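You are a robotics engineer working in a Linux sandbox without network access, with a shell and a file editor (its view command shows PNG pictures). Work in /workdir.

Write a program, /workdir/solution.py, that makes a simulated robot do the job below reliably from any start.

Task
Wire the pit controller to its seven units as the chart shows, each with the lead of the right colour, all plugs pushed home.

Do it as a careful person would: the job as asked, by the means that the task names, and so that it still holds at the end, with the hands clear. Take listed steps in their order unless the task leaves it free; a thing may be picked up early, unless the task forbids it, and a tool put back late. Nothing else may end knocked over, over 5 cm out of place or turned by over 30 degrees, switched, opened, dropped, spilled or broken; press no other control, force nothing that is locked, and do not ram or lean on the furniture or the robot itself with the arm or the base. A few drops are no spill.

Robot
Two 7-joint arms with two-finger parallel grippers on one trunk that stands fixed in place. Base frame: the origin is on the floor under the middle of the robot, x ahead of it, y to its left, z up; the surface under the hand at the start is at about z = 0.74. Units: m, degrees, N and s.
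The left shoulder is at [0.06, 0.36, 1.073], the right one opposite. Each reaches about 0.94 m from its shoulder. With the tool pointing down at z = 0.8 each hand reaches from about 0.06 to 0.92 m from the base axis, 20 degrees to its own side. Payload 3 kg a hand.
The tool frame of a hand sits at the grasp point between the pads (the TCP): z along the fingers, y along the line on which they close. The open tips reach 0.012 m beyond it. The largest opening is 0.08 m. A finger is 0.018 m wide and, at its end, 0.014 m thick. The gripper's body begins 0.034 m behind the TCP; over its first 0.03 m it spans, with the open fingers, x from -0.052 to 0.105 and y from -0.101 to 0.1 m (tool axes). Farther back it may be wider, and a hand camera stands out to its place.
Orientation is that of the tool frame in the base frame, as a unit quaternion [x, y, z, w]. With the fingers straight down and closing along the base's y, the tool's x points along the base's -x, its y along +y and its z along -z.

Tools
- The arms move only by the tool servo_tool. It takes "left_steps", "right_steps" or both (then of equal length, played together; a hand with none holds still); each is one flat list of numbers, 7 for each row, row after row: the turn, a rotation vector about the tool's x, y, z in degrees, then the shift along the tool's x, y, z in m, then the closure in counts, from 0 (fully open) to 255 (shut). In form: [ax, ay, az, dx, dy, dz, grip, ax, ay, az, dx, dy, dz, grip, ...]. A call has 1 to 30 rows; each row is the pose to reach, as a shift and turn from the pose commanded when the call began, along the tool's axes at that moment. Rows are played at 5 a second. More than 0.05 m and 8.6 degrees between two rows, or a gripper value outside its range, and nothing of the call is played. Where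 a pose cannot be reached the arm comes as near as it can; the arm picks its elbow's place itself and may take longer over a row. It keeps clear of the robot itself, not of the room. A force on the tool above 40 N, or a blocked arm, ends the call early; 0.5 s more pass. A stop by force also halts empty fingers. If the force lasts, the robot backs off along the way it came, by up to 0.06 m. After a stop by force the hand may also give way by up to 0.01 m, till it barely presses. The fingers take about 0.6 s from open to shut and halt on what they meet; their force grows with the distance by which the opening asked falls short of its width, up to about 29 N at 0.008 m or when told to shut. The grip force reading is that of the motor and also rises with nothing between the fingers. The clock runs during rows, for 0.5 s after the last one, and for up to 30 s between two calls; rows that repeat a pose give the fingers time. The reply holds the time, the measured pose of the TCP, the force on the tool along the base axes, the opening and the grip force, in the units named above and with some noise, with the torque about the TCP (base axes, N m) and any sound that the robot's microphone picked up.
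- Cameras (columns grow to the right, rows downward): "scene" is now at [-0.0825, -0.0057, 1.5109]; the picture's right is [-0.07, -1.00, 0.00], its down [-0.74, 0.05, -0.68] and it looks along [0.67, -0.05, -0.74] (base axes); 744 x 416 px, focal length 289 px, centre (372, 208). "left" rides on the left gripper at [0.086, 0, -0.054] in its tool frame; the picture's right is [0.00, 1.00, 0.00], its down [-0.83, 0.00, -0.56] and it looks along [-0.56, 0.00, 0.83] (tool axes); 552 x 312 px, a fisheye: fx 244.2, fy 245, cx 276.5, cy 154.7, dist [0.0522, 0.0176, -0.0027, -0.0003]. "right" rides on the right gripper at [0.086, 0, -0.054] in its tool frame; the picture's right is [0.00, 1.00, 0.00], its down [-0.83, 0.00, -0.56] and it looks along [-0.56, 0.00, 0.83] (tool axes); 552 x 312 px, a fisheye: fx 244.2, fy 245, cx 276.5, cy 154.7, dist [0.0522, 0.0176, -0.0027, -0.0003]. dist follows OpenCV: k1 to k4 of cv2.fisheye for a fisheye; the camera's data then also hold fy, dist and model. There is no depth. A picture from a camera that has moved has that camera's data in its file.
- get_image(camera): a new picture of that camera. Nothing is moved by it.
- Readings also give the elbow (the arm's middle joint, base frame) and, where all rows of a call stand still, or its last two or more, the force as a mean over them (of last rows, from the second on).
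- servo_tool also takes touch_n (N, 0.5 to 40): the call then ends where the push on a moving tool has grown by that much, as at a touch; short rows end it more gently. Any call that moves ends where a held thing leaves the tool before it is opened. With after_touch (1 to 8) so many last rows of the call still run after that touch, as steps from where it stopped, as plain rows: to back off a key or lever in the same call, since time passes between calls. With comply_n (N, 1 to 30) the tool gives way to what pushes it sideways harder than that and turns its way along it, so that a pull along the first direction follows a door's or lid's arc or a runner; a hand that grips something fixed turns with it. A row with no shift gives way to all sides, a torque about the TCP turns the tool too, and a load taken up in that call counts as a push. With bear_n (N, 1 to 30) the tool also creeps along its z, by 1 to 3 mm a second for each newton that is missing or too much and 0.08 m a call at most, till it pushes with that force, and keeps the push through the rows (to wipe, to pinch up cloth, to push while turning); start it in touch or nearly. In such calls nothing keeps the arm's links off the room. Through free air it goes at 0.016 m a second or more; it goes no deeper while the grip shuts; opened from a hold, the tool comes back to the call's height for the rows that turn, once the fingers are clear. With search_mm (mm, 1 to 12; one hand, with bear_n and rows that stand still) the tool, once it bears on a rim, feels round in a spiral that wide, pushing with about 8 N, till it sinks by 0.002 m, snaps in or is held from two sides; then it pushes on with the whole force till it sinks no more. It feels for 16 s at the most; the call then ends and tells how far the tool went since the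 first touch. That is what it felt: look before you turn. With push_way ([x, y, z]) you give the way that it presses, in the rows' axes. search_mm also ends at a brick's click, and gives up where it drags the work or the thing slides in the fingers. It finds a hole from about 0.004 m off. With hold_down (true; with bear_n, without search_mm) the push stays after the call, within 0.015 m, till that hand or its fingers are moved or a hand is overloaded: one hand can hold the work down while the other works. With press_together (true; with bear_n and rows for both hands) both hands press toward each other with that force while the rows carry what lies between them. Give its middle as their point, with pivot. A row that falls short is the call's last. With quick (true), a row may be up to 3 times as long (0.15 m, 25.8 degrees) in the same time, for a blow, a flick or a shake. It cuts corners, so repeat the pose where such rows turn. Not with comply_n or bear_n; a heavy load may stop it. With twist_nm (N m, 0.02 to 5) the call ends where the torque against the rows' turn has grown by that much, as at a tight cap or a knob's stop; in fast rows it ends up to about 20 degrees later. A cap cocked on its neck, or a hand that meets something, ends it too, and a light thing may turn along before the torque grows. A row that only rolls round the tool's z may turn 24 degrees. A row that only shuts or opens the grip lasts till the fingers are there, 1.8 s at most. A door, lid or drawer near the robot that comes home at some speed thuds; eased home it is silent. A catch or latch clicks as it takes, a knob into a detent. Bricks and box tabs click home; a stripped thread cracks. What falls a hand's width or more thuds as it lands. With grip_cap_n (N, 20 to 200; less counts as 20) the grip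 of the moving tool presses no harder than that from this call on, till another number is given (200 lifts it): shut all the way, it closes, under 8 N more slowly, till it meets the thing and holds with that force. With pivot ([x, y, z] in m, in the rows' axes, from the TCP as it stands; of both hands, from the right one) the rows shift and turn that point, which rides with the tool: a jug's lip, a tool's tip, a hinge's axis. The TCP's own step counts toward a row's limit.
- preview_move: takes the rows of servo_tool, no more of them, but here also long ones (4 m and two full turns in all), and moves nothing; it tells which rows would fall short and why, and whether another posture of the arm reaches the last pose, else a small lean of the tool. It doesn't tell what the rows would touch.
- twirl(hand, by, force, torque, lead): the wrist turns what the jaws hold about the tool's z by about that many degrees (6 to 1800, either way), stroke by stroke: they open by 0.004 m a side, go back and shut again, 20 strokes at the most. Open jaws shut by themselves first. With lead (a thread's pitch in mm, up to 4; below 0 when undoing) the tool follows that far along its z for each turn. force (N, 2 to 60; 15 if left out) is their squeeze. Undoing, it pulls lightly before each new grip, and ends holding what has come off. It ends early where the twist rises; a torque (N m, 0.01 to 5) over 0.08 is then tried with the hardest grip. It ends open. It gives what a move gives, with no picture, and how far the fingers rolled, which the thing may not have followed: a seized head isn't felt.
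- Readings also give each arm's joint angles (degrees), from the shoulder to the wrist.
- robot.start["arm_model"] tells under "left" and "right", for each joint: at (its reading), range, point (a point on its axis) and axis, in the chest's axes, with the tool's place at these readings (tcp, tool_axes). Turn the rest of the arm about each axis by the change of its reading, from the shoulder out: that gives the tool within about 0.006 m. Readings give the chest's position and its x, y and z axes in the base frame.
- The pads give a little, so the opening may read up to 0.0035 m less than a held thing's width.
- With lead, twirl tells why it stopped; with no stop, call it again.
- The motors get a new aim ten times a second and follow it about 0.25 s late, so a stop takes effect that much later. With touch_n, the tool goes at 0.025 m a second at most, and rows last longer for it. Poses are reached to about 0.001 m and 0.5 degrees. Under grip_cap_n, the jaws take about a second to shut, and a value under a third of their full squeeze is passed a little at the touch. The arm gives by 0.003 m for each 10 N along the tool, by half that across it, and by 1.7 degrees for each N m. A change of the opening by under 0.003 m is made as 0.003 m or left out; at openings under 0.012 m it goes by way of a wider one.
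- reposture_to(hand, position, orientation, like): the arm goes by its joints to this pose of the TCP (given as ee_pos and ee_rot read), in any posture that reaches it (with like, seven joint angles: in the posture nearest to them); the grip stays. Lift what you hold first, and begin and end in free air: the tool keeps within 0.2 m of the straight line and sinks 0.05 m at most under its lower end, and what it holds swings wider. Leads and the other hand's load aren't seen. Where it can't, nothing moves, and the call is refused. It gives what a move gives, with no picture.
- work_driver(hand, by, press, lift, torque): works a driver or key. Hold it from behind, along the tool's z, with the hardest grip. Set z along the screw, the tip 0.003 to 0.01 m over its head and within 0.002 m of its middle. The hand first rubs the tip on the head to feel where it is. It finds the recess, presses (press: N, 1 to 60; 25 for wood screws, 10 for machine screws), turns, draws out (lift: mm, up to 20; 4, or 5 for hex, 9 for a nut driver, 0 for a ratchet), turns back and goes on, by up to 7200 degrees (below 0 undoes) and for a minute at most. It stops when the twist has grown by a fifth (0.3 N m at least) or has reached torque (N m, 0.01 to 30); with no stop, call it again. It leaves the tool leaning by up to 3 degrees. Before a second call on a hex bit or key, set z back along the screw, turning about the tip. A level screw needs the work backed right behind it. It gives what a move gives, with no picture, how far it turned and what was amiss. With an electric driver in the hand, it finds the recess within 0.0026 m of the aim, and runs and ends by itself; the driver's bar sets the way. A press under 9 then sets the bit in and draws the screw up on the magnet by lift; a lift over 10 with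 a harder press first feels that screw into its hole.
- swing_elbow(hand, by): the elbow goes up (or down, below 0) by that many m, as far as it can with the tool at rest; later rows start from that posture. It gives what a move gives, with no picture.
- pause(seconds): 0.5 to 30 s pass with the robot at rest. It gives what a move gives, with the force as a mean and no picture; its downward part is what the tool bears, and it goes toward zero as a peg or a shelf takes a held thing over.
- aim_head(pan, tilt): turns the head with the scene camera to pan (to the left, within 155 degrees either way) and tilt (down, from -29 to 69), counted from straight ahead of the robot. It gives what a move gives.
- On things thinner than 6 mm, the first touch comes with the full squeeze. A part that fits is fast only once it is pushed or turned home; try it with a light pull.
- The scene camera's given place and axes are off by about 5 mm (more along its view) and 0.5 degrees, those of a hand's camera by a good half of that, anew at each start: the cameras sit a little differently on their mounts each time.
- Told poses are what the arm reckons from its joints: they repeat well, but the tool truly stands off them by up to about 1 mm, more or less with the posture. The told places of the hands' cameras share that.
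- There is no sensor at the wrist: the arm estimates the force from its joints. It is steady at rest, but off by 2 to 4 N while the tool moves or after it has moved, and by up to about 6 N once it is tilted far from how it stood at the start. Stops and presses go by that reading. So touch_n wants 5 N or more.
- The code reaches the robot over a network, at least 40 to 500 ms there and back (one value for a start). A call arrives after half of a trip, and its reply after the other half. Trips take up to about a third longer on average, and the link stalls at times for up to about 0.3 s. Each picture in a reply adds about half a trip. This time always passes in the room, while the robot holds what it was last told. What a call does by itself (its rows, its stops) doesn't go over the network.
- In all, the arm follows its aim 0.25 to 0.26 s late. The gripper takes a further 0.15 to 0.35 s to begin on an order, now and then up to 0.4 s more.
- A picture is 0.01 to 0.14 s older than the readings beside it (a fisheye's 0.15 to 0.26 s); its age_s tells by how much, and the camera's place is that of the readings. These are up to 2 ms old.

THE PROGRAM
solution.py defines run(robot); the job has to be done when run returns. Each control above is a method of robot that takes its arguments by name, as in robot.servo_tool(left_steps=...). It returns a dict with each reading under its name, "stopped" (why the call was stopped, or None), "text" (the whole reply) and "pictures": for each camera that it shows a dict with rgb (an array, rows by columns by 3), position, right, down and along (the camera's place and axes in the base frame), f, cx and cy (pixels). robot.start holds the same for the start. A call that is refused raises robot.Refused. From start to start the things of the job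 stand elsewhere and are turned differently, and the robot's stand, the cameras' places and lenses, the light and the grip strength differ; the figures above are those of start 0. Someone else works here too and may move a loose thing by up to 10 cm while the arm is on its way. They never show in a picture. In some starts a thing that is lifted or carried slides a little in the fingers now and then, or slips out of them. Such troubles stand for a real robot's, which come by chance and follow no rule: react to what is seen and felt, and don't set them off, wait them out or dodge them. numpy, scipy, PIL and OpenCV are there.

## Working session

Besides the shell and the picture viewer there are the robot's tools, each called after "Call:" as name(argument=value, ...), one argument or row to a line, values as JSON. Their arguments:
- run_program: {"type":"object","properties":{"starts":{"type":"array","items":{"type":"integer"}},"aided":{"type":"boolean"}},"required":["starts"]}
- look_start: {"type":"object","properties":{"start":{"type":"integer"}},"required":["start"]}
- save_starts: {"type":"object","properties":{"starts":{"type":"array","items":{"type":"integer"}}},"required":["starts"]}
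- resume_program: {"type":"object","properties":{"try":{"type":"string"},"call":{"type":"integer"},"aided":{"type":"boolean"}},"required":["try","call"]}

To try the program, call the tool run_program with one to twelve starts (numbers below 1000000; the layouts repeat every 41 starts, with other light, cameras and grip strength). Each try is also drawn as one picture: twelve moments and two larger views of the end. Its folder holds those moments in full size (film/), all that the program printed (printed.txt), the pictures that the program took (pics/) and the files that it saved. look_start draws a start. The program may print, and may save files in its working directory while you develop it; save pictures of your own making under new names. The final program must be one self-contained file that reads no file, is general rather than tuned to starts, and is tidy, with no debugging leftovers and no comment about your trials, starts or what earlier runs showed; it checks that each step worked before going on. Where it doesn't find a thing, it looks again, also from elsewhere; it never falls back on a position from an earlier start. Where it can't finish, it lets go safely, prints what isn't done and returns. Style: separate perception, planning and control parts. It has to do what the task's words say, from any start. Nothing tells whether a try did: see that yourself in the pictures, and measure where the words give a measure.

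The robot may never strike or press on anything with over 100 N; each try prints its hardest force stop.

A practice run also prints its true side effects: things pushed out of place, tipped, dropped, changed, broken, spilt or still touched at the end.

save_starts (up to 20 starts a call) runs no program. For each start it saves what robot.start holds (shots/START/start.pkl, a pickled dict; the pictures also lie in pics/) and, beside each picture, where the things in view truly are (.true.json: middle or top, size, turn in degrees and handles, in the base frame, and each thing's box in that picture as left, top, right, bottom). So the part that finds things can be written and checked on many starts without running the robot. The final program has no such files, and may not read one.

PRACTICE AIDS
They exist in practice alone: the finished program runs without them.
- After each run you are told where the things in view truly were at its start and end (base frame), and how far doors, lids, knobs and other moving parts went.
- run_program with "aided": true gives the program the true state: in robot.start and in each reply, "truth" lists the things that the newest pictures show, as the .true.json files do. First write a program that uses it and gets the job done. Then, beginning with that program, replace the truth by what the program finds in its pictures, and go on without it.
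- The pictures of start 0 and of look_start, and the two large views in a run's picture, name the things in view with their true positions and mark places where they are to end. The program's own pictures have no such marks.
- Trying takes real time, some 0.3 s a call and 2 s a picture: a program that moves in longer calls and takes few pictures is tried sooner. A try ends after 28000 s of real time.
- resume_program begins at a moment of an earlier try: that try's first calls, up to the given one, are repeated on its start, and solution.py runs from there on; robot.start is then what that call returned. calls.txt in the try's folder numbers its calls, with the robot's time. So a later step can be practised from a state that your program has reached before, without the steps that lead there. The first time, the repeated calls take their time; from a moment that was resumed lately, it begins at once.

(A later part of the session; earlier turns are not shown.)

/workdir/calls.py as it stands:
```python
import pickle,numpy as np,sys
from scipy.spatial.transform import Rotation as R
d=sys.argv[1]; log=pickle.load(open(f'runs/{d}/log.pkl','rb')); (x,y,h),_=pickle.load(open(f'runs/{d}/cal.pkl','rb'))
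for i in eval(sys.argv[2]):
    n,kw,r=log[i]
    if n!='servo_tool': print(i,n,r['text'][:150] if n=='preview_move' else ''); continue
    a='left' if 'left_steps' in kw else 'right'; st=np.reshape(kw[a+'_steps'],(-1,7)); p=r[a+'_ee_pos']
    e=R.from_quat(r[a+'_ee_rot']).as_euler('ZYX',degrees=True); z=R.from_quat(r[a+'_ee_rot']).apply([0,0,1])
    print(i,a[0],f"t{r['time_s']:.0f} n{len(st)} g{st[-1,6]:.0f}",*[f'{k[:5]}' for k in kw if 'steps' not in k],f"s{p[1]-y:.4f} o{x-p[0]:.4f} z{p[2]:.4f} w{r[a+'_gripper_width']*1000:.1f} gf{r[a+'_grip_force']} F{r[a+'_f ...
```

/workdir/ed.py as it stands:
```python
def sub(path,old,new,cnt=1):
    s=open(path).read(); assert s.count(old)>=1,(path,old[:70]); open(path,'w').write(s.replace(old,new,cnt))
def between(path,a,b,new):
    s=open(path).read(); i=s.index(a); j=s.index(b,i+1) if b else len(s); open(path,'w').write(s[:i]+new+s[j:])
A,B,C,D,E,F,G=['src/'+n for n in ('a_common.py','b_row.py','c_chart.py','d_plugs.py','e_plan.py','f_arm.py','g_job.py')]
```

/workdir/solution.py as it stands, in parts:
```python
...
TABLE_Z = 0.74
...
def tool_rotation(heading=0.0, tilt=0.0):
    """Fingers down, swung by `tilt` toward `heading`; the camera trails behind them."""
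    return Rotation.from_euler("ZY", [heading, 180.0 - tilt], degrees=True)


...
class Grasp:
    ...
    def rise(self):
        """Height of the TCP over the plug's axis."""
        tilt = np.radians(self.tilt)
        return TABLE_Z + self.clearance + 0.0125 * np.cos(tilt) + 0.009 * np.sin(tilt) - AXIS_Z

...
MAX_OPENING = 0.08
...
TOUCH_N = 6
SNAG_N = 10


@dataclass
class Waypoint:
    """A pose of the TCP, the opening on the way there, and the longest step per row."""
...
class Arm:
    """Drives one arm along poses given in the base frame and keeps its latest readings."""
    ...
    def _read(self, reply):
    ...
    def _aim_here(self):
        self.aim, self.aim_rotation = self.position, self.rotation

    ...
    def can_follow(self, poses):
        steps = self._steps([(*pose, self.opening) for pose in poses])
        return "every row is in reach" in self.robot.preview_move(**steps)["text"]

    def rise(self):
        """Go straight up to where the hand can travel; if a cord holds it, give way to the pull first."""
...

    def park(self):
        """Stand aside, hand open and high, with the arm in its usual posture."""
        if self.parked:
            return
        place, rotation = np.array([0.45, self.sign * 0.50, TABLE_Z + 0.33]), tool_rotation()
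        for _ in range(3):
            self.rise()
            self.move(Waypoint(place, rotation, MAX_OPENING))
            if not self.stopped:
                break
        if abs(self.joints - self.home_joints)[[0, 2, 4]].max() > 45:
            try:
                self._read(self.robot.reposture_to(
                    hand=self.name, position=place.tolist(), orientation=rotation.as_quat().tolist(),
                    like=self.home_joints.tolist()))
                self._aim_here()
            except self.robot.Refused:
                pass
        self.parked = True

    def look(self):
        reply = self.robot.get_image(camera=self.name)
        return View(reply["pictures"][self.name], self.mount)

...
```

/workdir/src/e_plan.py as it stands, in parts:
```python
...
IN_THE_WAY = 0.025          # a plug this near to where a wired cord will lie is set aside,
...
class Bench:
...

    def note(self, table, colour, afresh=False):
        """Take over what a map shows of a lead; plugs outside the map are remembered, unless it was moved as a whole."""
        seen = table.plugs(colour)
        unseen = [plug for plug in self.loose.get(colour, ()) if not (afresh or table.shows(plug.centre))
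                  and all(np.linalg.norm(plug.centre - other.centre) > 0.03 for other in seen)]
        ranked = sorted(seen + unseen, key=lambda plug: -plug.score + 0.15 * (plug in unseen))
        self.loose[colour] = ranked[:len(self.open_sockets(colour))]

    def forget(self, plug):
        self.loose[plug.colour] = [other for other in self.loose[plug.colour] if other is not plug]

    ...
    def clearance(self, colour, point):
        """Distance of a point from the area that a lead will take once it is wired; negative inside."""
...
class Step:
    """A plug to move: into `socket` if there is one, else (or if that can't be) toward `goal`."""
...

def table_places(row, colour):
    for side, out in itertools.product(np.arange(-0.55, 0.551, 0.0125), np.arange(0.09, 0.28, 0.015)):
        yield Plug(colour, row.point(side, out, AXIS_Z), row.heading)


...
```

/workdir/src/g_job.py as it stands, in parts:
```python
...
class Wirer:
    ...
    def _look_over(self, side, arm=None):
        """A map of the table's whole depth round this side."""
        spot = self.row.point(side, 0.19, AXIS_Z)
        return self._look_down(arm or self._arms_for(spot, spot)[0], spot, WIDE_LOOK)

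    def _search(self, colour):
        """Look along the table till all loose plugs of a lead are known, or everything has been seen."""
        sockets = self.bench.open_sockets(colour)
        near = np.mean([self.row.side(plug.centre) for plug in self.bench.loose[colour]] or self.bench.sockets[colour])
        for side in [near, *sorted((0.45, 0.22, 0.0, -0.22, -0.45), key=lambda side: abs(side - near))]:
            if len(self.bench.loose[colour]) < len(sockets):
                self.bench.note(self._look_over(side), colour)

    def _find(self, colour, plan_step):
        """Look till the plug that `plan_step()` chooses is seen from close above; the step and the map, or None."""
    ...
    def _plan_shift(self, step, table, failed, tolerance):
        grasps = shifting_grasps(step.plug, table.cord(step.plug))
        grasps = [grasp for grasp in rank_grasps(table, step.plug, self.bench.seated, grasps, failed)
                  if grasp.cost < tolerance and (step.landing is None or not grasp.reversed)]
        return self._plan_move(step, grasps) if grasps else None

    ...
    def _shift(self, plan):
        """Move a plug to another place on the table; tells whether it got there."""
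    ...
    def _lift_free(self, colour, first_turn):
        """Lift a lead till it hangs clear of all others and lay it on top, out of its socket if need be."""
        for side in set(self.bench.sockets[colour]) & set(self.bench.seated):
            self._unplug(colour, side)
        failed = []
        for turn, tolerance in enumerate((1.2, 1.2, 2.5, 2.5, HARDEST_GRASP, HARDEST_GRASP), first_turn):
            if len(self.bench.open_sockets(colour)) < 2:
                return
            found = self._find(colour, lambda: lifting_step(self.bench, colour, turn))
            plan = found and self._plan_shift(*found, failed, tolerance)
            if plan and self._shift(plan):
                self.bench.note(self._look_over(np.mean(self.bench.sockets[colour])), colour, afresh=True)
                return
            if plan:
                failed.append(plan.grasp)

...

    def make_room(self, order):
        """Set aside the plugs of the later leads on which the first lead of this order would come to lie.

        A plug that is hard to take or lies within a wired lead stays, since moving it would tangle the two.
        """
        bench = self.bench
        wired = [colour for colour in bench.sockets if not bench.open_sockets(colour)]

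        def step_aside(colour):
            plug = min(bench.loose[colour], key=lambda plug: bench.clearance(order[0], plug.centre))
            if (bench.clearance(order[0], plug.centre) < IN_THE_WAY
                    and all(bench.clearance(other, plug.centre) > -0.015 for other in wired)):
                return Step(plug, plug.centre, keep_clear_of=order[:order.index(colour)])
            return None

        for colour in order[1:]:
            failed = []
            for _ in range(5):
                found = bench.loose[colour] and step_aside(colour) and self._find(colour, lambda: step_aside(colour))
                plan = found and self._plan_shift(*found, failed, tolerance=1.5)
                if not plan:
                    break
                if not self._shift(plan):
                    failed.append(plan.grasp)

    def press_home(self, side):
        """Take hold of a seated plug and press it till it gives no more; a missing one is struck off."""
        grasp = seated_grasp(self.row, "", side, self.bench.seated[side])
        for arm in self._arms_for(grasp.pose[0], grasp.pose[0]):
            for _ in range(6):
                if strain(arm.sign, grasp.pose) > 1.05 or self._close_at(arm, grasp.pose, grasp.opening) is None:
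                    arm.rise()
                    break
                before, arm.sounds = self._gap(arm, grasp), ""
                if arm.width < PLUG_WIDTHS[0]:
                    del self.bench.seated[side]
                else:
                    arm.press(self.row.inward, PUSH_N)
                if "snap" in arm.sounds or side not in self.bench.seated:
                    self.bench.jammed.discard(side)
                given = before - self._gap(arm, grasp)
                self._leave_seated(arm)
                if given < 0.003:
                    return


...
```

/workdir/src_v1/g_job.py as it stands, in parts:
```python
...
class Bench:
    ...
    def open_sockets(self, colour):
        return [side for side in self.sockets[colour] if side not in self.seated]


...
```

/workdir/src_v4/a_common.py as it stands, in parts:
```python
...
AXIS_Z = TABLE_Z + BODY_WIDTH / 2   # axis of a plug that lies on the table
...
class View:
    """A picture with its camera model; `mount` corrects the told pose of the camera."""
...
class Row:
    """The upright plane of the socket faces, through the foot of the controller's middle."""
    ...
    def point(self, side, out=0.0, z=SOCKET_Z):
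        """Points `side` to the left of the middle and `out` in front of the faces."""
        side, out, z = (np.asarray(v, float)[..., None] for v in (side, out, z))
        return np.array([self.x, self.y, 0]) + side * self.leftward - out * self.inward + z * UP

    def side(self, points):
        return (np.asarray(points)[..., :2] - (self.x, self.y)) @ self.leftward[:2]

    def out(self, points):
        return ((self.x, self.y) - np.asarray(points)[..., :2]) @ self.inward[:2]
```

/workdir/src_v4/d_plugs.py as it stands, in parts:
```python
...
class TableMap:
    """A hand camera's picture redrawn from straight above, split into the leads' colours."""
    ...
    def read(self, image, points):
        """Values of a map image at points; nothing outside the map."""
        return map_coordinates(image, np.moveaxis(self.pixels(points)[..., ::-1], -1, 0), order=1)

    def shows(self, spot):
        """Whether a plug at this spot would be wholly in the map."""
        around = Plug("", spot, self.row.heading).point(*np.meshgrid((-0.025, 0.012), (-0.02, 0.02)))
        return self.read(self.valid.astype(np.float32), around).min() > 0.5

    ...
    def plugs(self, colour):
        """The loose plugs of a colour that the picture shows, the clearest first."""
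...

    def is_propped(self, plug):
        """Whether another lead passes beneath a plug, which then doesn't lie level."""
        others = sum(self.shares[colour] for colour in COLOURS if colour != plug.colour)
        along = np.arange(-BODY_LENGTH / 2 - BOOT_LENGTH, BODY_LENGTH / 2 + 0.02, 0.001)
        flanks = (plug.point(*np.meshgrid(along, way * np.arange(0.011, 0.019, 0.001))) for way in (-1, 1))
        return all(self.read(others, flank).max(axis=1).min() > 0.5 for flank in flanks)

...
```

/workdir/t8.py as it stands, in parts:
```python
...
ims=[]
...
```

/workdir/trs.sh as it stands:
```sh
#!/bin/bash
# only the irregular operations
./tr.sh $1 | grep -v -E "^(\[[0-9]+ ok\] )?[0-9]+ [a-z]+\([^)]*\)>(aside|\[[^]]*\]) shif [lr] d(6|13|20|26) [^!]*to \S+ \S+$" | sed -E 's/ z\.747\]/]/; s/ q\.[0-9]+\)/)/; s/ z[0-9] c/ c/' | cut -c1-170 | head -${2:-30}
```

View /workdir/v/m0.png

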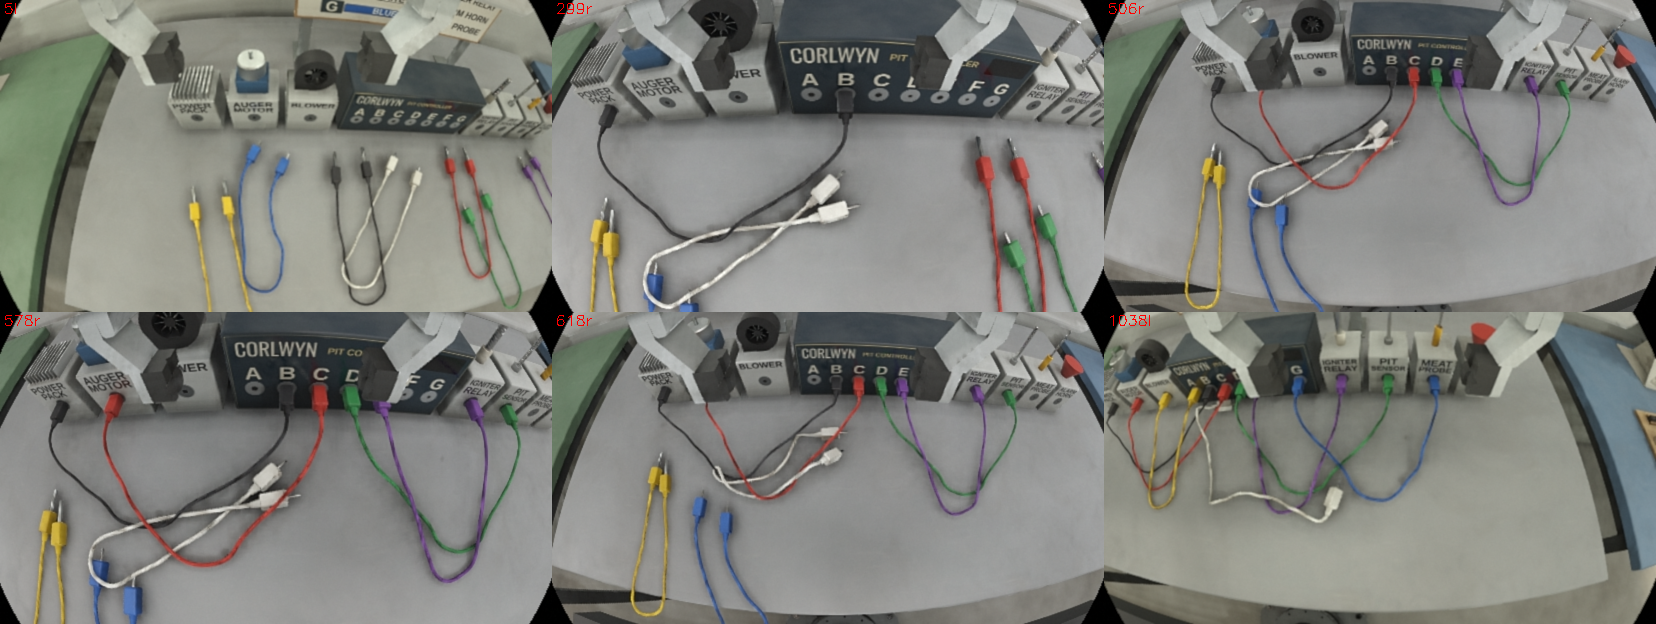

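```bash
cd /workdir && grep -E "^(6[0-4][0-9])-" runs/020_start111/trace.txt | cut -c1-210; python3 calls.py 020_start111 "range(600,640)" | grep -v preview | cut -c1-120; python3 - <<'P'
import pickle,glob,numpy as np
for d in sorted(glob.glob('/workdir/runs/0[12][0278]_*')):
    try: log=pickle.load(open(d+'/log.pkl','rb')); (x,y,h),_=pickle.load(open(d+'/cal.pkl','rb'))
    except: continue
    s=''
    for i,(n,kw,r) in enumerate(log):
        if n=='reposture_to':
            p=log[i-1][2][kw['hand']+'_ee_pos']
            if p[2]<1.03: s+=f' {i}:o{x-p[0]:.2f},z{p[2]:.2f}'
    if s: print(d[14:],s)
P
```

```text
607-609 t1514 _close_at left ([s0.128 o0.125 z0.753]) 0.0260 -> 0.0029  | w3.1 [s0.127 o0.125 z0.756] snap 
611-611 t1530 _carry left ([s0.151 o0.140 z0.773]) ([s0.128 o0.150 z0.940]) ([s0.128 o0.170 z1.298]) ([s-0.113 o0.067 z1.298]) ([s-0.113 o0.047 z1.208]) ([s-0.113 o0.077 z1.168]) ([s-0.141 o0.197 z1.088]) ([s-0
612-612 t1540 _carry left ([s0.128 o0.140 z0.910]) ([s0.128 o0.125 z0.825]) -> True  | w3.1 [s0.126 o0.125 z0.826] snap 
613-615 t1553 _put_down white(s0.093 o0.096 h-49 q0.72)>LIFT left G(d58 turn0 tilt0 w26 z1 c3.46) white(s-0.300 o0.195 h0 q1.00) ([s0.128 o0.125 z0.753]) -> None  | w26.0 [s0.128 o0.125 z0.890] snap 
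612-615 t1553 _put_back white(s0.093 o0.096 h-49 q0.72)>LIFT left G(d58 turn0 tilt0 w26 z1 c3.46) white(s-0.300 o0.195 h0 q1.00) -> None  | w26.0 [s0.128 o0.125 z0.890] snap 
607-615 t1553 _shift white(s0.093 o0.096 h-49 q0.72)>LIFT left G(d58 turn0 tilt0 w26 z1 c3.46) white(s-0.300 o0.195 h0 q1.00) -> False  | w26.0 [s0.128 o0.125 z0.890] snap 
616-620 t1565 _find white -> (white(s0.082 o0.086 h-87 q0.72)>LIFT) 
621-620 t1565 _plan_shift white(s0.082 o0.086 h-87 q0.72)>LIFT failed2 4.5000 -> None 
621-622 t1567 _find white -> (white(s0.080 o0.127 h-58 q0.72)>[s-0.172 o0.130 z0.747]) 
623-625 t1570 _plan_shift white(s0.080 o0.127 h-58 q0.72)>[s-0.172 o0.130 z0.747] () 4.5000 -> white(s0.080 o0.127 h-58 q0.72)>[s-0.172 o0.130 z0.747] right G(d13 turn0 tilt0 w28 z4 c0.71) white(s-0.188 o0.210 
626-628 t1580 _close_at right ([s0.080 o0.127 z0.757]) 0.0280 -> -0.0002  | w14.6 [s0.080 o0.126 z0.756] snap 
630-630 t1602 _carry right ([s0.097 o0.137 z0.769]) ([s0.097 o0.137 z0.825]) ([s0.040 o0.152 z0.945]) ([s-0.045 o0.174 z0.945]) ([s-0.131 o0.195 z0.945]) ([s-0.188 o0.210 z0.825]) -> True  | w14.6 [s-0.188 o0.2
631-633 t1614 _put_down white(s0.080 o0.127 h-58 q0.72)>[s-0.172 o0.130 z0.747] right G(d13 turn0 tilt0 w28 z4 c0.71) white(s-0.188 o0.210 h0 q1.00) ([s-0.188 o0.210 z0.757]) -> None  | w27.4 [s-0.189 o0.209 z0
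626-633 t1614 _shift white(s0.080 o0.127 h-58 q0.72)>[s-0.172 o0.130 z0.747] right G(d13 turn0 tilt0 w28 z4 c0.71) white(s-0.188 o0.210 h0 q1.00) -> True  | w27.4 [s-0.189 o0.209 z0.890] snap 
634-650 t1651 _find white -> None 
621-650 t1651 _plug_in_ends white -> None 
607 l t1509 n14 g172 s0.1283 o0.1275 z0.7963 w26.3 gf0.1 F[-1.4, -0.1, -1.8]  
608 l t1512 n9 g172 touch s0.1267 o0.1244 z0.7564 w26.3 gf0.1 F[1.1, 0.8, -1.5]   the force on the tool changed by as mu
609 l t1514 n3 g255 s0.1265 o0.1248 z0.7564 w3.1 gf31.1 F[2.6, 0.0, -1.1]  
610 l t1515 n1 g255 s0.1274 o0.1252 z0.7604 w3.1 gf31.1 F[0.0, 1.8, -2.7]  
611 l t1530 n30 g255 touch s0.1288 o0.1557 z1.0664 w3.1 gf30.6 F[2.6, 3.0, -7.8]   the force on the tool changed by as m
612 l t1540 n13 g255 touch s0.1254 o0.1255 z0.8264 w3.1 gf30.4 F[0.0, 0.1, 0.3]  
613 l t1544 n15 g255 touch s0.1269 o0.1249 z0.7562 w3.1 gf31.1 F[-0.6, -0.5, 1.8]   the force on the tool changed by as 
614 l t1546 n3 g172 s0.1269 o0.1249 z0.7563 w26.0 gf0.1 F[-0.7, -0.5, 0.0]  
615 l t1553 n3 g172 touch s0.1277 o0.1247 z0.8900 w26.0 gf0.0 F[-0.7, 1.5, -0.9]  
616 l t1557 n10 g0 s0.5247 o0.1258 z1.0710 w80.1 gf0.0 F[0.6, 0.4, -1.0]  
617 r t1561 n14 g0 s0.0863 o0.2153 z1.0045 w79.8 gf0.0 F[0.0, 0.7, 0.7]  
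618 get_image 
619 r t1565 n5 g0 s0.0822 o0.0838 z0.9171 w79.8 gf0.0 F[1.2, 0.2, -0.7]  
620 get_image 
621 r t1567 n2 g0 s0.0812 o0.1242 z0.9193 w79.8 gf0.1 F[1.5, 0.7, -1.4]  
622 get_image 
623 r t1570 n8 g0 s-0.1724 o0.2127 z1.0056 w79.8 gf0.2 F[2.5, 0.0, -0.2]  
624 get_image 
626 r t1575 n11 g166 s0.0808 o0.1286 z0.8026 w28.0 gf0.0 F[0.9, 0.4, -1.0]  
627 r t1578 n10 g166 touch s0.0796 o0.1268 z0.7568 w28.0 gf0.5 F[0.6, 0.6, -0.3]  
628 r t1580 n3 g255 s0.0795 o0.1265 z0.7565 w14.6 gf31.0 F[1.7, 0.6, 1.1]  
629 r t1580 n1 g255 s0.0791 o0.1269 z0.7611 w14.6 gf31.4 F[0.4, 1.0, -1.0]  
630 r t1602 n17 g255 touch s-0.1886 o0.2091 z0.8252 w14.6 gf31.1 F[0.8, 1.1, -0.6]  
631 r t1606 n14 g255 touch s-0.1887 o0.2095 z0.7576 w14.6 gf31.0 F[1.5, 0.5, 0.0]  
632 r t1608 n3 g166 s-0.1887 o0.2096 z0.7577 w27.4 gf0.0 F[1.6, 0.3, 0.0]  
633 r t1614 n3 g166 touch s-0.1889 o0.2084 z0.8898 w27.4 gf0.1 F[0.4, 0.1, -1.2]  
634 r t1616 n8 g0 s0.0820 o0.0838 z0.9173 w80.1 gf0.0 F[-0.2, 0.0, -1.5]  
635 get_image 
636 r t1622 n13 g0 s-0.4740 o0.1223 z1.0705 w80.1 gf0.1 F[0.5, 1.0, -1.3]  
637 l t1627 n18 g0 s-0.1879 o0.2112 z1.0027 w80.1 gf0.1 F[-1.1, 0.1, -0.5]  
638 get_image 
639 l t1629 n2 g0 s-0.2201 o0.2144 z1.0040 w80.1 gf0.0 F[-0.5, 1.3, -0.1]  
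010_start5  492:o0.11,z0.96
012_start44  329:o0.15,z0.93 408:o0.20,z0.96 428:o0.22,z0.90
012_start46  324:o0.06,z0.96
012_start78  301:o0.10,z0.93
018_start100  15:o0.13,z0.91
018_start92  15:o0.13,z0.91
020_start105  547:o0.07,z0.95
020_start106  377:o0.10,z0.93 447:o0.07,z0.90 466:o0.07,z0.93
020_start110  329:o0.09,z0.92
020_start111  383:o0.15,z0.96 388:o0.15,z0.96
020_start116  141:o0.17,z0.93 406:o0.10,z0.93
020_start87  32:o0.14,z0.92 693:o0.06,z0.90
```

```bash
cd /workdir && cat t8.py | head -30; python3 - <<'P'
import pickle
for f in 'abcd': exec(open(__import__('glob').glob(f'/workdir/src/{f}_*.py')[0]).read())
log=pickle.load(open('/workdir/runs/020_start111/log.pkl','rb')); (x,y,h),M=pickle.load(open('/workdir/runs/020_start111/cal.pkl','rb'))
row=Row(x,y,h); ims=[]
for i in (635,638,640,1038):
    n,kw,r=log[i]
    if n!='get_image': print(i,n); continue
    a=kw['camera']; T=TableMap(View(r['pictures'][a],M[a]),row,[.072,.036,0,-.036,.385,.285,-.255,-.18])
    print(i,[(round(float(row.side(p.centre)),3),round(float(row.out(p.centre)),3),round(p.heading),round(float(p.score),2)) for p in T.plugs('white')], round(float(cv2.GaussianBlur(T.shares['white'],(0,0),5).max()),2))
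    c=(400,650) if i==635 else (640,890)
    ims.append(np.vstack([T.rgb[:300,c[0]:c[1]].clip(0,255).astype(np.uint8),cv2.cvtColor((T.shares['white'][:300,c[0]:c[1]]*200+T.valid[:300,c[0]:c[1]]*50).astype(np.uint8),cv2.COLOR_GRAY2RGB)]))
cv2.imwrite('/workdir/v/m0.png',np.hstack(ims)[...,::-1])
P
```

```text
"""t8.py RUN:call ... draws traces"""
import pickle,sys,glob,time
for f in sorted(glob.glob('src/[a-d]_*.py')): exec(open(f).read())
ims=[]
for a in sys.argv[1:]:
    d,k=a.split(':'); k=int(k)
    log=pickle.load(open(f'runs/{d}/log.pkl','rb')); rw,m=pickle.load(open(f'runs/{d}/cal.pkl','rb')); row=Row(*rw)
    i,c,p=min([(i,c,p) for i,(n,kw,r) in enumerate(log) if n=='get_image' for c,p in r['pictures'].items()],key=lambda x:abs(x[0]-k))
    v=View(p,m[c]); T=TableMap(v,row); im=np.clip(T.rgb,0,255).astype(np.uint8).copy()
    for col in COLOURS:
        for pl in T.plugs(col)[:2]:
            if pl.score<0.5: continue
            t=time.time(); cd=T.cord(pl); dt=time.time()-t
            px=T.pixels(cd.points)
            for q in px[::2]: cv2.circle(im,tuple(int(round(x)) for x in q),1,(0,255,255),-1)
            cv2.circle(im,tuple(int(x) for x in T.pixels(pl.centre)),3,(255,0,255),-1)
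            if np.isfinite(cd.covered_at): cv2.circle(im,tuple(int(x) for x in px[round((cd.covered_at-PLUG_OUT)/cd.STEP)]),7,(255,128,0),2)
    cx=int(np.clip(T.pixels(np.r_[v.origin[:2],AXIS_Z])[0],260,900)); im=im[:,cx-260:cx+260].copy()
    cv2.putText(im,f'{d[4:]}:{i}',(3,13),0,.5,(255,0,0),1); ims.append(im)
print(dt)
while len(ims)%3: ims.append(ims[0]*0)
cv2.imwrite('v/m0.png',np.vstack([np.hstack(ims[j:j+3]) for j in range(0,len(ims),3)])[...,::-1])
635 [] 0.42
638 [(-0.188, 0.215, 160, 0.47)] 0.9
640 [(-0.189, 0.215, 167, 0.46)] 0.83
1038 [(-0.179, 0.194, -18, 0.82)] 0.94
```

View /workdir/v/m0.png

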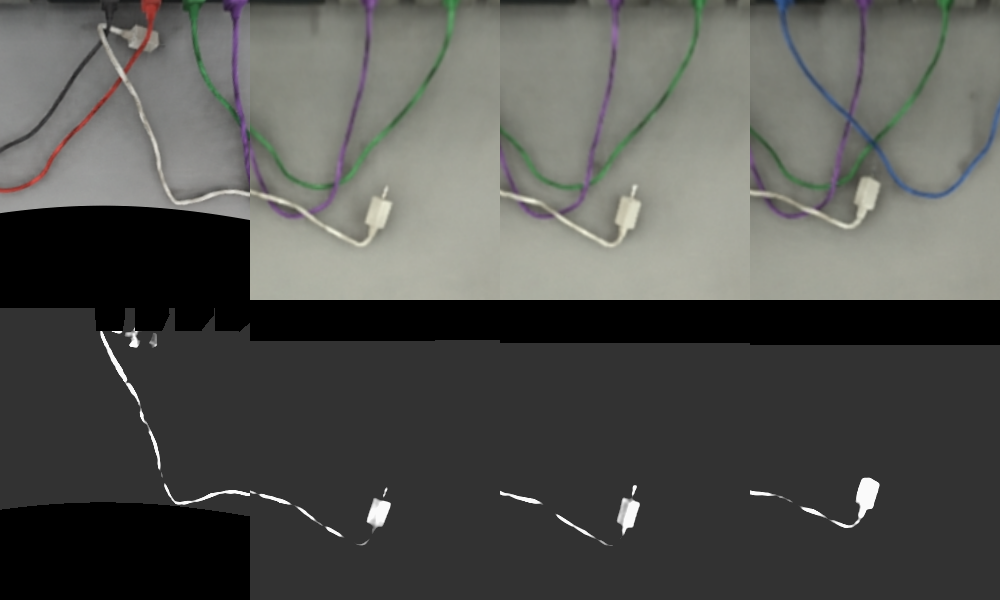

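```bash
cd /workdir && python3 - <<'P'
import pickle,glob,re
for f in 'abcde': exec(open(glob.glob(f'/workdir/src/{f}_*.py')[0]).read())
log=pickle.load(open('/workdir/runs/020_start111/log.pkl','rb')); (x,y,h),M=pickle.load(open('/workdir/runs/020_start111/cal.pkl','rb'))
row=Row(x,y,h); spot=row.point(-.18,.195,AXIS_Z)
for i in range(1037,1051):
    n,kw,r=log[i]
    if n=='get_image':
        a=kw['camera']; T=TableMap(View(r['pictures'][a],M[a]),row,[.072,.036,0,-.036,.385,.285,-.255,-.18])
        print(i,'cam side',round(float(row.side(T.view.origin)),2),'shows',T.shows(spot),[(round(float(row.side(p.centre)),2),round(float(p.score),2)) for p in T.plugs('white')])
for d in sorted(glob.glob('runs/020*')):
    L=[l for l in open(d+'/trace.txt') if ' _insert ' in l and 'tilt25' in l]
    if not L: continue
    log=pickle.load(open(d+'/log.pkl','rb')); (x,y,h),_=pickle.load(open(d+'/cal.pkl','rb')); s=''
    for l in L:
        m=re.match(r'(\d+)-(\d+) t\d+ _insert (\w+) G\(d(\d+).*\) (\S+) -> (\w+)',l); i=int(m[1]); a=m[3]
        p0,p=log[i][2][a+'_ee_pos'],log[i+1][2][a+'_ee_pos']
        s+=f" {float(m[5]):.2f}:{m[6][0]}{int(m[2])-i+1}({(p[1]-p0[1])*1000:.0f},{(p[2]-p0[2])*1000:.0f})"
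    print(d[9:],s)
P
```

```text
1038 cam side -0.24 shows True [(-0.18, 0.82)]
1040 cam side -0.22 shows True [(-0.18, 0.76)]
1043 cam side -0.45 shows True [(-0.18, 0.86)]
1045 cam side -0.0 shows True [(-0.18, 0.69)]
1047 cam side 0.22 shows True []
1050 cam side 0.45 shows False []
start105  0.39:T3(-1,0) 0.29:T3(0,1) -0.25:T3(1,1) -0.18:T3(0,1) -0.40:T3(0,0) -0.33:T3(-1,-0)
start111  0.38:F3(5,-3) 0.38:T6(0,3) 0.29:T3(0,0) -0.25:T3(-0,-1) -0.18:T3(-1,1) -0.33:T5(-0,1)
start114  0.38:T3(0,0) 0.28:T3(0,0) -0.26:T3(0,-1) -0.41:T3(1,1) -0.18:T3(-1,0) -0.33:T3(1,0)
start87  0.39:T5(-1,1) 0.29:T3(-1,-0) -0.26:T3(-0,1) -0.18:T5(0,-1) -0.41:T3(-1,0) -0.33:T5(-0,1)
```

```bash
cd /workdir && rm -rf src_v5 && cp -r src src_v5 && python3 - <<'P'
from ed import *
sub(F,'''SNAG_N = 10
''','''SNAG_N = 10
PARK_Z = TABLE_Z + 0.33
''')
between(F,"    def park(self):","    def look(self):",'''    def _climb(self):
        """Get well above the units; a twisted wrist allows that only if the hand leans far enough."""
        high = np.array([0.45, self.position[1], PARK_Z + 0.03])
        for tilt in (40, 60, 80, 20):
            if self.position[2] < PARK_Z - 0.02:
                self.move(Waypoint(high, tool_rotation(0, tilt)), touch_n=SNAG_N)

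    def park(self):
        """Stand aside, hand open and high, with the arm in its usual posture."""
        if self.parked:
            return
        place, rotation = np.array([0.45, self.sign * 0.50, PARK_Z]), tool_rotation()
        for _ in range(3):
            self.rise()
            self.move(Waypoint(place, rotation, MAX_OPENING))
            if not self.stopped:
                break
        if abs(self.joints - self.home_joints)[[0, 2, 4]].max() > 45:
            self._climb()
            try:
                self._read(self.robot.reposture_to(
                    hand=self.name, position=place.tolist(), orientation=rotation.as_quat().tolist(),
                    like=self.home_joints.tolist()))
                self._aim_here()
            except self.robot.Refused:
                pass
        self.parked = True

''')
P
cat src/[a-f]_*.py > solution.py && cat >> solution.py <<'P'
def run(robot):
    arms=[Arm(robot,n) for n in ('left','right')]
    arm=min(arms,key=lambda a:a.position[2])
    def show(t): print(t,np.round(arm.position,3),np.round(arm.joints).astype(int),arm.stopped)
    show('start')
    for x in (0.45,0.52):
        print(x,[(t,int(arm.can_follow([(np.array([x,arm.position[1],1.10]),tool_rotation(0,t))]))) for t in (-20,0,20,40,60,80)])
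    mv=arm.move
    def move(*a,**k):
        r=mv(*a,**k); show(r); return r
    arm.move=move
    arm._climb()
P
```

```text
(no output)
```

Call:
resume_program(
  try="020_start87",
  call=31,
)

```text
start 87: the program ran to its end; ended at 71 s after 14 calls; force stops 0; side effects: none; picture: runs/021_start87/film.png
truly, at the start (base frame, m): black lead middle [0.369, 0.059, 0.743]; black plug middle [0.508, 0.066, 0.747], turned -124.0 degrees; black plug middle [0.478, 0.021, 0.747], turned -124.0 degrees; red lead middle [0.34, -0.149, 0.743]; red plug middle [0.475, -0.175, 0.747], turned -112.0 degrees; red plug middle [0.454, -0.225, 0.747], turned -112.0 degrees; yellow lead middle [0.347, 0.231, 0.743]; yellow plug middle [0.478, 0.27, 0.747], turned -85.0 degrees; yellow plug middle [0.483, 0.216, 0.747], turned -85.0 degrees; purple lead middle [0.392, -0.394, 0.744]; purple plug middle [0.519, -0.446, 0.747], turned -123.0 degrees; purple plug middle [0.488, -0.491, 0.747], turned -123.0 degrees; green lead middle [0.412, -0.321, 0.744]; green plug middle [0.525, -0.268, 0.747], turned -79.0 degrees; green plug middle [0.545, -0.319, 0.747], turned -78.0 degrees; blue lead middle [0.319, 0.114, 0.743]
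truly, at the end (base frame, m): black lead middle [0.369, 0.059, 0.743]; black plug middle [0.508, 0.066, 0.747], turned -124.0 degrees; black plug middle [0.478, 0.021, 0.747], turned -124.0 degrees; red lead middle [0.34, -0.149, 0.743]; red plug middle [0.475, -0.175, 0.747], turned -112.0 degrees; red plug middle [0.454, -0.225, 0.747], turned -112.0 degrees; yellow lead middle [0.347, 0.231, 0.743]; yellow plug middle [0.478, 0.27, 0.747], turned -85.0 degrees; yellow plug middle [0.483, 0.216, 0.747], turned -85.0 degrees; purple lead middle [0.392, -0.394, 0.744]; purple plug middle [0.519, -0.446, 0.747], turned -123.0 degrees; purple plug middle [0.488, -0.491, 0.747], turned -123.0 degrees; green lead middle [0.412, -0.321, 0.744]; green plug middle [0.525, -0.268, 0.747], turned -79.0 degrees; green plug middle [0.545, -0.319, 0.747], turned -78.0 degrees; blue lead middle [0.319, 0.114, 0.743]
start [ 0.44  -0.337  0.922] [  50   10  -58  136 -148  -33  118] None
0.45 [(-20, 0), (0, 0), (20, 0), (40, 0), (60, 1), (80, 0)]
0.52 [(-20, 0), (0, 0), (20, 0), (40, 0), (60, 1), (80, 0)]
False [ 0.446 -0.338  1.009] [ 123   18 -136  143 -136  -33  119] None
True [ 0.449 -0.337  1.1  ] [ 139   44 -157  173  -64  -32   62] None
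```

Call:
resume_program(
  try="020_start116",
  call=140,
)

```text
start 116: the program ran to its end; ended at 368 s after 13 calls; force stops 0; side effects: none; picture: runs/022_start116/film.png
truly, at the start (base frame, m): black lead middle [0.444, 0.048, 0.745]; black plug middle [0.573, 0.078, 0.747], turned -90.0 degrees; black plug middle [0.583, 0.025, 0.747], turned -94.0 degrees; red lead middle [0.453, -0.152, 0.743]; red plug middle [0.589, -0.17, 0.747], turned -109.0 degrees; red plug middle [0.571, -0.221, 0.747], turned -109.0 degrees; yellow lead middle [0.388, 0.187, 0.743]; yellow plug middle [0.484, 0.287, 0.747], turned -53.0 degrees; yellow plug middle [0.512, 0.241, 0.747], turned -53.0 degrees; purple lead middle [0.404, -0.437, 0.743]; purple plug middle [0.526, -0.374, 0.747], turned -74.0 degrees; purple plug middle [0.541, -0.426, 0.747], turned -74.0 degrees; green lead middle [0.479, -0.302, 0.743]; green plug middle [0.607, -0.282, 0.747], turned -93.0 degrees; green plug middle [0.604, -0.336, 0.747], turned -93.0 degrees; blue lead middle [0.351, 0.073, 0.745]
truly, at the end (base frame, m): black lead middle [0.507, 0.098, 0.758]; black plug middle [0.538, 0.284, 0.748], turned -38.0 degrees; black plug middle [0.671, -0.003, 0.78], turned -90.0 degrees; red lead middle [0.453, -0.152, 0.743]; red plug middle [0.589, -0.17, 0.747], turned -109.0 degrees; red plug middle [0.571, -0.221, 0.747], turned -109.0 degrees; yellow lead middle [0.42, 0.201, 0.744]; yellow plug middle [0.51, 0.327, 0.747], turned -41.0 degrees; yellow plug middle [0.527, 0.246, 0.748], turned -51.0 degrees; purple lead middle [0.404, -0.437, 0.743]; purple plug middle [0.526, -0.374, 0.747], turned -74.0 degrees; purple plug middle [0.541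, -0.426, 0.747], turned -74.0 degrees; green lead middle [0.479, -0.302, 0.743]; green plug middle [0.607, -0.282, 0.747], turned -93.0 degrees; green plug middle [0.604, -0.336, 0.747], turned -93.0 degrees; blue lead middle [0.387, 0.042, 0.744]
start [0.505 0.323 0.934] [  47   17  -34  122  164  -33 -117] None
0.45 [(-20, 0), (0, 0), (20, 0), (40, 1), (60, 1), (80, 0)]
0.52 [(-20, 0), (0, 0), (20, 0), (40, 1), (60, 1), (80, 0)]
True [0.451 0.323 1.1  ] [  42  -27  -18  143  135  -33 -125] None
```

```bash
cd /workdir && python3 - <<'P'
from ed import *
sub(F,"high = np.array([0.45, self.position[1], PARK_Z + 0.03])","high = np.array([0.47, self.position[1], PARK_Z + 0.03])")
sub(F,"for tilt in (40, 60, 80, 20):","for tilt in (55, 40, 70, 20):")
between(E,"    def note(self","    def forget(self",'''    def note(self, table, colour, adding=False):
        """Take over what a map shows of a lead; plugs outside the map, or if `adding` all others, are remembered."""
        seen = table.plugs(colour)
        unseen = [plug for plug in self.loose.get(colour, ()) if (adding or not table.shows(plug.centre))
                  and all(np.linalg.norm(plug.centre - other.centre) > 0.03 for other in seen)]
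        ranked = sorted(seen + unseen, key=lambda plug: -plug.score + 0.15 * (plug in unseen))
        self.loose[colour] = ranked[:len(self.open_sockets(colour))]

''')
sub(G,"self.bench.note(self._look_over(side), colour)\n","self.bench.note(self._look_over(side), colour, adding=True)\n")
sub(G,'''                self.bench.note(self._look_over(np.mean(self.bench.sockets[colour])), colour, afresh=True)
''','''                self.bench.loose[colour] = []
''')
between(G,"    def make_room(self, order):","    def press_home(",'''    def _set_aside(self, colour, earlier):
        """Move the plugs of a lead out of the way of the first of the `earlier` leads.

        A plug that lies beneath an earlier lead is taken only if that is easy, lest the two be tangled.
        """
        failed, turn = [], 0
        for _ in range(8):
            found = (turn < 4 and aside_step(self.bench, colour, earlier, turn)
                     and self._find(colour, lambda: aside_step(self.bench, colour, earlier, turn)))
            if not found:
                return
            step, table = found
            insist = turn >= 2 and not table.lies_by(step.plug, earlier)
            plan = self._plan_shift(step, table, failed, tolerance=3.0 if insist else 1.5)
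            if plan and self._shift(plan):
                turn = 0
                continue
            turn += 1
            if plan:
                failed.append(plan.grasp)

    def make_room(self, order):
        """Set aside the plugs of the later leads on which the first lead of this order would come to lie."""
        for index, colour in enumerate(order[1:], 1):
            self._set_aside(colour, order[:index])

''')
sub(E,'''def table_places(row, colour):''','''def aside_step(bench, colour, earlier, turn):
    """The step that takes a plug out of the way of the next lead to be wired, or None; the plugs take turns.

    A plug within a wired lead stays, since moving it would tangle the two.
    """
    wired = [other for other in bench.sockets if not bench.open_sockets(other)]
    plugs = [plug for plug in bench.loose[colour] if bench.clearance(earlier[0], plug.centre) < IN_THE_WAY
             and all(bench.clearance(other, plug.centre) > -0.015 for other in wired)]
    if not plugs:
        return None
    plug = sorted(plugs, key=lambda plug: bench.clearance(earlier[0], plug.centre))[turn % len(plugs)]
    return Step(plug, plug.centre, keep_clear_of=earlier)


def table_places(row, colour):''')
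sub(D,'''    def is_propped(self, plug):''','''    def lies_by(self, plug, colours):
        """Whether a lead of one of these colours lies on or right beside a plug."""
        near = plug.point(*np.meshgrid(np.arange(-0.03, 0.012, 0.001), np.arange(-0.02, 0.02, 0.001)))
        return any(self.read(self.shares[colour], near).sum() > 80 for colour in colours)

    def is_propped(self, plug):''')
P
grep -n "afresh" src/*.py; sed -n '/def _search/,/def _touches_others/p' src/g_job.py
```

```text
src/f_arm.py:181:        """A picture from this pose; an arm that gets stuck or twisted on the way starts afresh from aside."""
src/g_job.py:447:        """Look afresh at the plugs that lie where a lead is to be wired."""
    def _search(self, colour):
        """Look along the table till all loose plugs of a lead are known, or everything has been seen."""
        sockets = self.bench.open_sockets(colour)
        near = np.mean([self.row.side(plug.centre) for plug in self.bench.loose[colour]] or self.bench.sockets[colour])
        for side in [near, *sorted((0.45, 0.22, 0.0, -0.22, -0.45), key=lambda side: abs(side - near))]:
            if len(self.bench.loose[colour]) < len(sockets):
                self.bench.note(self._look_over(side), colour, adding=True)

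    def _find(self, colour, plan_step):
        """Look till the plug that `plan_step()` chooses is seen from close above; the step and the map, or None."""
        for _ in range(5):
            self._search(colour)
            expected = self.bench.loose[colour] and plan_step()
            if not expected:
                return None
            table = self._look_down(self._arms_for_step(expected)[0], expected.plug.centre, CLOSE_LOOK)
            self.bench.forget(expected.plug)
            remembered = list(self.bench.loose[colour])
            self.bench.note(table, colour)
            step = self.bench.loose[colour] and plan_step()
            if step and step.plug not in remembered and np.linalg.norm(step.plug.centre - expected.plug.centre) < 0.06:
                return step, table
        return None

    def _touches_others(self, colour):
```

```bash
cd /workdir && for s in 87 105 110; do echo "== $s"; ./trs.sh 020_start$s 40 | grep -E "FAIL|noplan|notfound|UNPLUG|failed|press" | cut -c1-135; done
```

```text
== 87
49 blue(s.195 o.129 h14)>aside noplan
79 black(s.103 o.105 h-33)>LIFT noplan
185 black(s.366 o.114 h-4)>S.386 close!w79.5 [s.574 o.125 z1.070] plug l d26 tilt25 c.00 FAIL
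251 red(s-.146 o.130 h-22)>LIFT noplan
381 green(s-.243 o.030 h12)>LIFT noplan
405 green(s-.193 o.052 h10)>LIFT noplan
470 green(s-.243 o.031 h11)>LIFT noplan
508 green(s-.193 o.052 h10)>LIFT noplan
573 green(s-.243 o.031 h12)>LIFT noplan
611 green(s-.192 o.051 h11)>LIFT noplan
[2 ok] 717 purple(s-.392 o.101 h-65)>LIFT noplan
752 purple(s-.354 o.060 h-66)>LIFT noplan
754 purple(s-.392 o.101 h-64)>LIFT noplan
796 purple(s-.354 o.060 h-66)>LIFT noplan
810 purple(s-.392 o.101 h-64)>LIFT noplan
863 purple(s-.355 o.060 h-66)>LIFT noplan
[2 ok] 1000 blue(s.196 o.128 h14)>LIFT noplan
1002 blue(s.238 o.127 h12)>LIFT noplan
1004 blue(s.196 o.128 h15)>LIFT _carry!w14.2 [s.193 o.146 z.838]  STOP shif l d13 V c1.61 to s-.263 o.225 FAIL
1043 blue(s.237 o.131 h8)>LIFT noplan
== 105
108 yellow(s.356 o.046 h-20)>aside _carry!w13.9 [s.363 o.148 z.838] shif l d13 c.31 to s.362 o.165 FAIL
122 yellow(s.355 o.046 h-24)>aside _carry!w13.9 [s.374 o.102 z.826] shif l d26 c.40 to s.387 o.135 FAIL
136 yellow(s.354 o.046 h-25)>aside noplan
142 black(s.084 o.120 h2)>LIFT noplan
376 green(s-.253 o.058 h4)>LIFT noplan
[2 ok] 552 white(s-.100 o.166 h-44)>LIFT noplan
555 white(s.023 o.117 h-28)>LIFT noplan
620 white(s-.100 o.166 h-45)>LIFT w2.9 _carry!w2.9 [s-.172 o.198 z1.000] _carry!w2.9 [s-.150 o.208 z.965] shif r d142 V c2.09 to s-.425
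643 white(s-.110 o.097 h14)>LIFT noplan
[1 ok] 768 white(s-.145 o.127 h45)>S-.072 close!w28.6 [s-.140 o.123 z.767]  STOP shif l d6 V c.29 to s-.113 o.120 FAIL
[2 ok] 890 yellow(s.290 o.117 h-40)>LIFT noplan
956 yellow(s.355 o.046 h-25)>LIFT noplan
958 yellow(s.290 o.116 h-40)>LIFT noplan
1042 yellow(s.139 o.158 h-113)>S.190 _carry!w14.2 [s.148 o.170 z.833]  STOP shif r d20 turn180 V c.67 to s.162 o.240 FAIL
1069 yellow(s.143 o.172 h-123)>S.190 _carry!w14.2 [s.160 o.173 z.827]  STOP shif r d26 turn180 V c.91 to s.162 o.240 FAIL
[1 ok] 1128 yellow(s.165 o.144 h129)>S.190 _carry!w13.9 [s.166 o.103 z.821]  STOP _carry!w13.9 [s.157 o.114 z.823]  STOP plug r d26 tur
[1 ok] 1235 press .1899  w19.7
== 110
[2 ok] 210 white(s-.036 o.127 h-56)>aside noplan
214 green(s-.241 o.087 h20)>LIFT noplan
275 green(s-.235 o.166 h-49)>S-.255 _carry!w14.0 [s-.235 o.120 z.873] plug r d26 c.00 FAIL
287 green(s-.234 o.166 h-50)>S-.255 _carry!w14.0 [s-.235 o.119 z.873] plug r d26 turn10 c1.13 FAIL
350 white(s-.018 o.116 h-44)>LIFT noplan
353 white(s-.018 o.114 h-40)>LIFT noplan
358 white(s-.036 o.126 h-57)>LIFT w3.2 _carry!w3.2 [s-.190 o.209 z1.045] _carry!w3.2 [s-.027 o.154 z.849] shif r d58 turn15 V c2.27 to 
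381 white(s-.042 o.118 h-25)>LIFT noplan
[2 ok] 500 purple(s-.313 o.162 h-47)>LIFT noplan
542 purple(s-.287 o.190 h-54)>LIFT noplan
599 purple(s-.185 o.206 h11)>S-.036 w19.9 _insert!w14.3 [s-.039 o.133 z.787] plug l d26 turn10 c.49 FAIL
```

```bash
cd /workdir && python3 - <<'P'
import pickle,re,collections,numpy as np
from scipy.spatial.transform import Rotation as R
c=collections.Counter()
for d in ('020_start87','020_start105','018_start100','020_start110'):
    log=pickle.load(open(f'runs/{d}/log.pkl','rb')); cur={}
    for i,(n,kw,r) in enumerate(log):
        if n=='preview_move' and 'every row' not in r['text']:
            a='left' if 'left_steps' in kw else 'right'; st=np.reshape(kw[a+'_steps'],(-1,7))
            m=re.search(r'row (\d+)[^:]*: ([^;(]*)',r['text'])
            k=int(m[1])-1; p=np.array(cur[a+'_ee_pos'])+R.from_quat(cur[a+'_ee_rot']).apply(st[k,3:6])
            c[(len(st),k+1,re.sub(r'[0-9, ]+ at',' at',m[2])[:34])]+=1
            last=r['text']
        if 'left_ee_pos' in r: cur=r
for k,v in sorted(c.items()): 
    if v>3: print(k,v)
print(last[:600])
P
```

```text
(9, 1, 'joint at its end ') 5
(12, 5, 'the arm would meet the other arm') 203
(12, 6, 'the arm is stretched') 226
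(12, 6, 'the arm would meet the other arm') 38
(12, 7, 'the arm would meet the other arm') 36
(12, 9, 'joint at its end ') 335
(12, 9, "the arm would meet the robot's bod") 161
(12, 10, 'joint at its end ') 373
(12, 10, "the arm would meet the robot's bod") 102
(12, 11, 'joint at its end ') 5
right hand would fall short: row 1, 2, 3, 4, 5 (row 1: joint 3, 7 at its end (1 is at the shoulder); short by 0.008 m and 29.0 degrees; another posture of the arm reaches the last pose)
```

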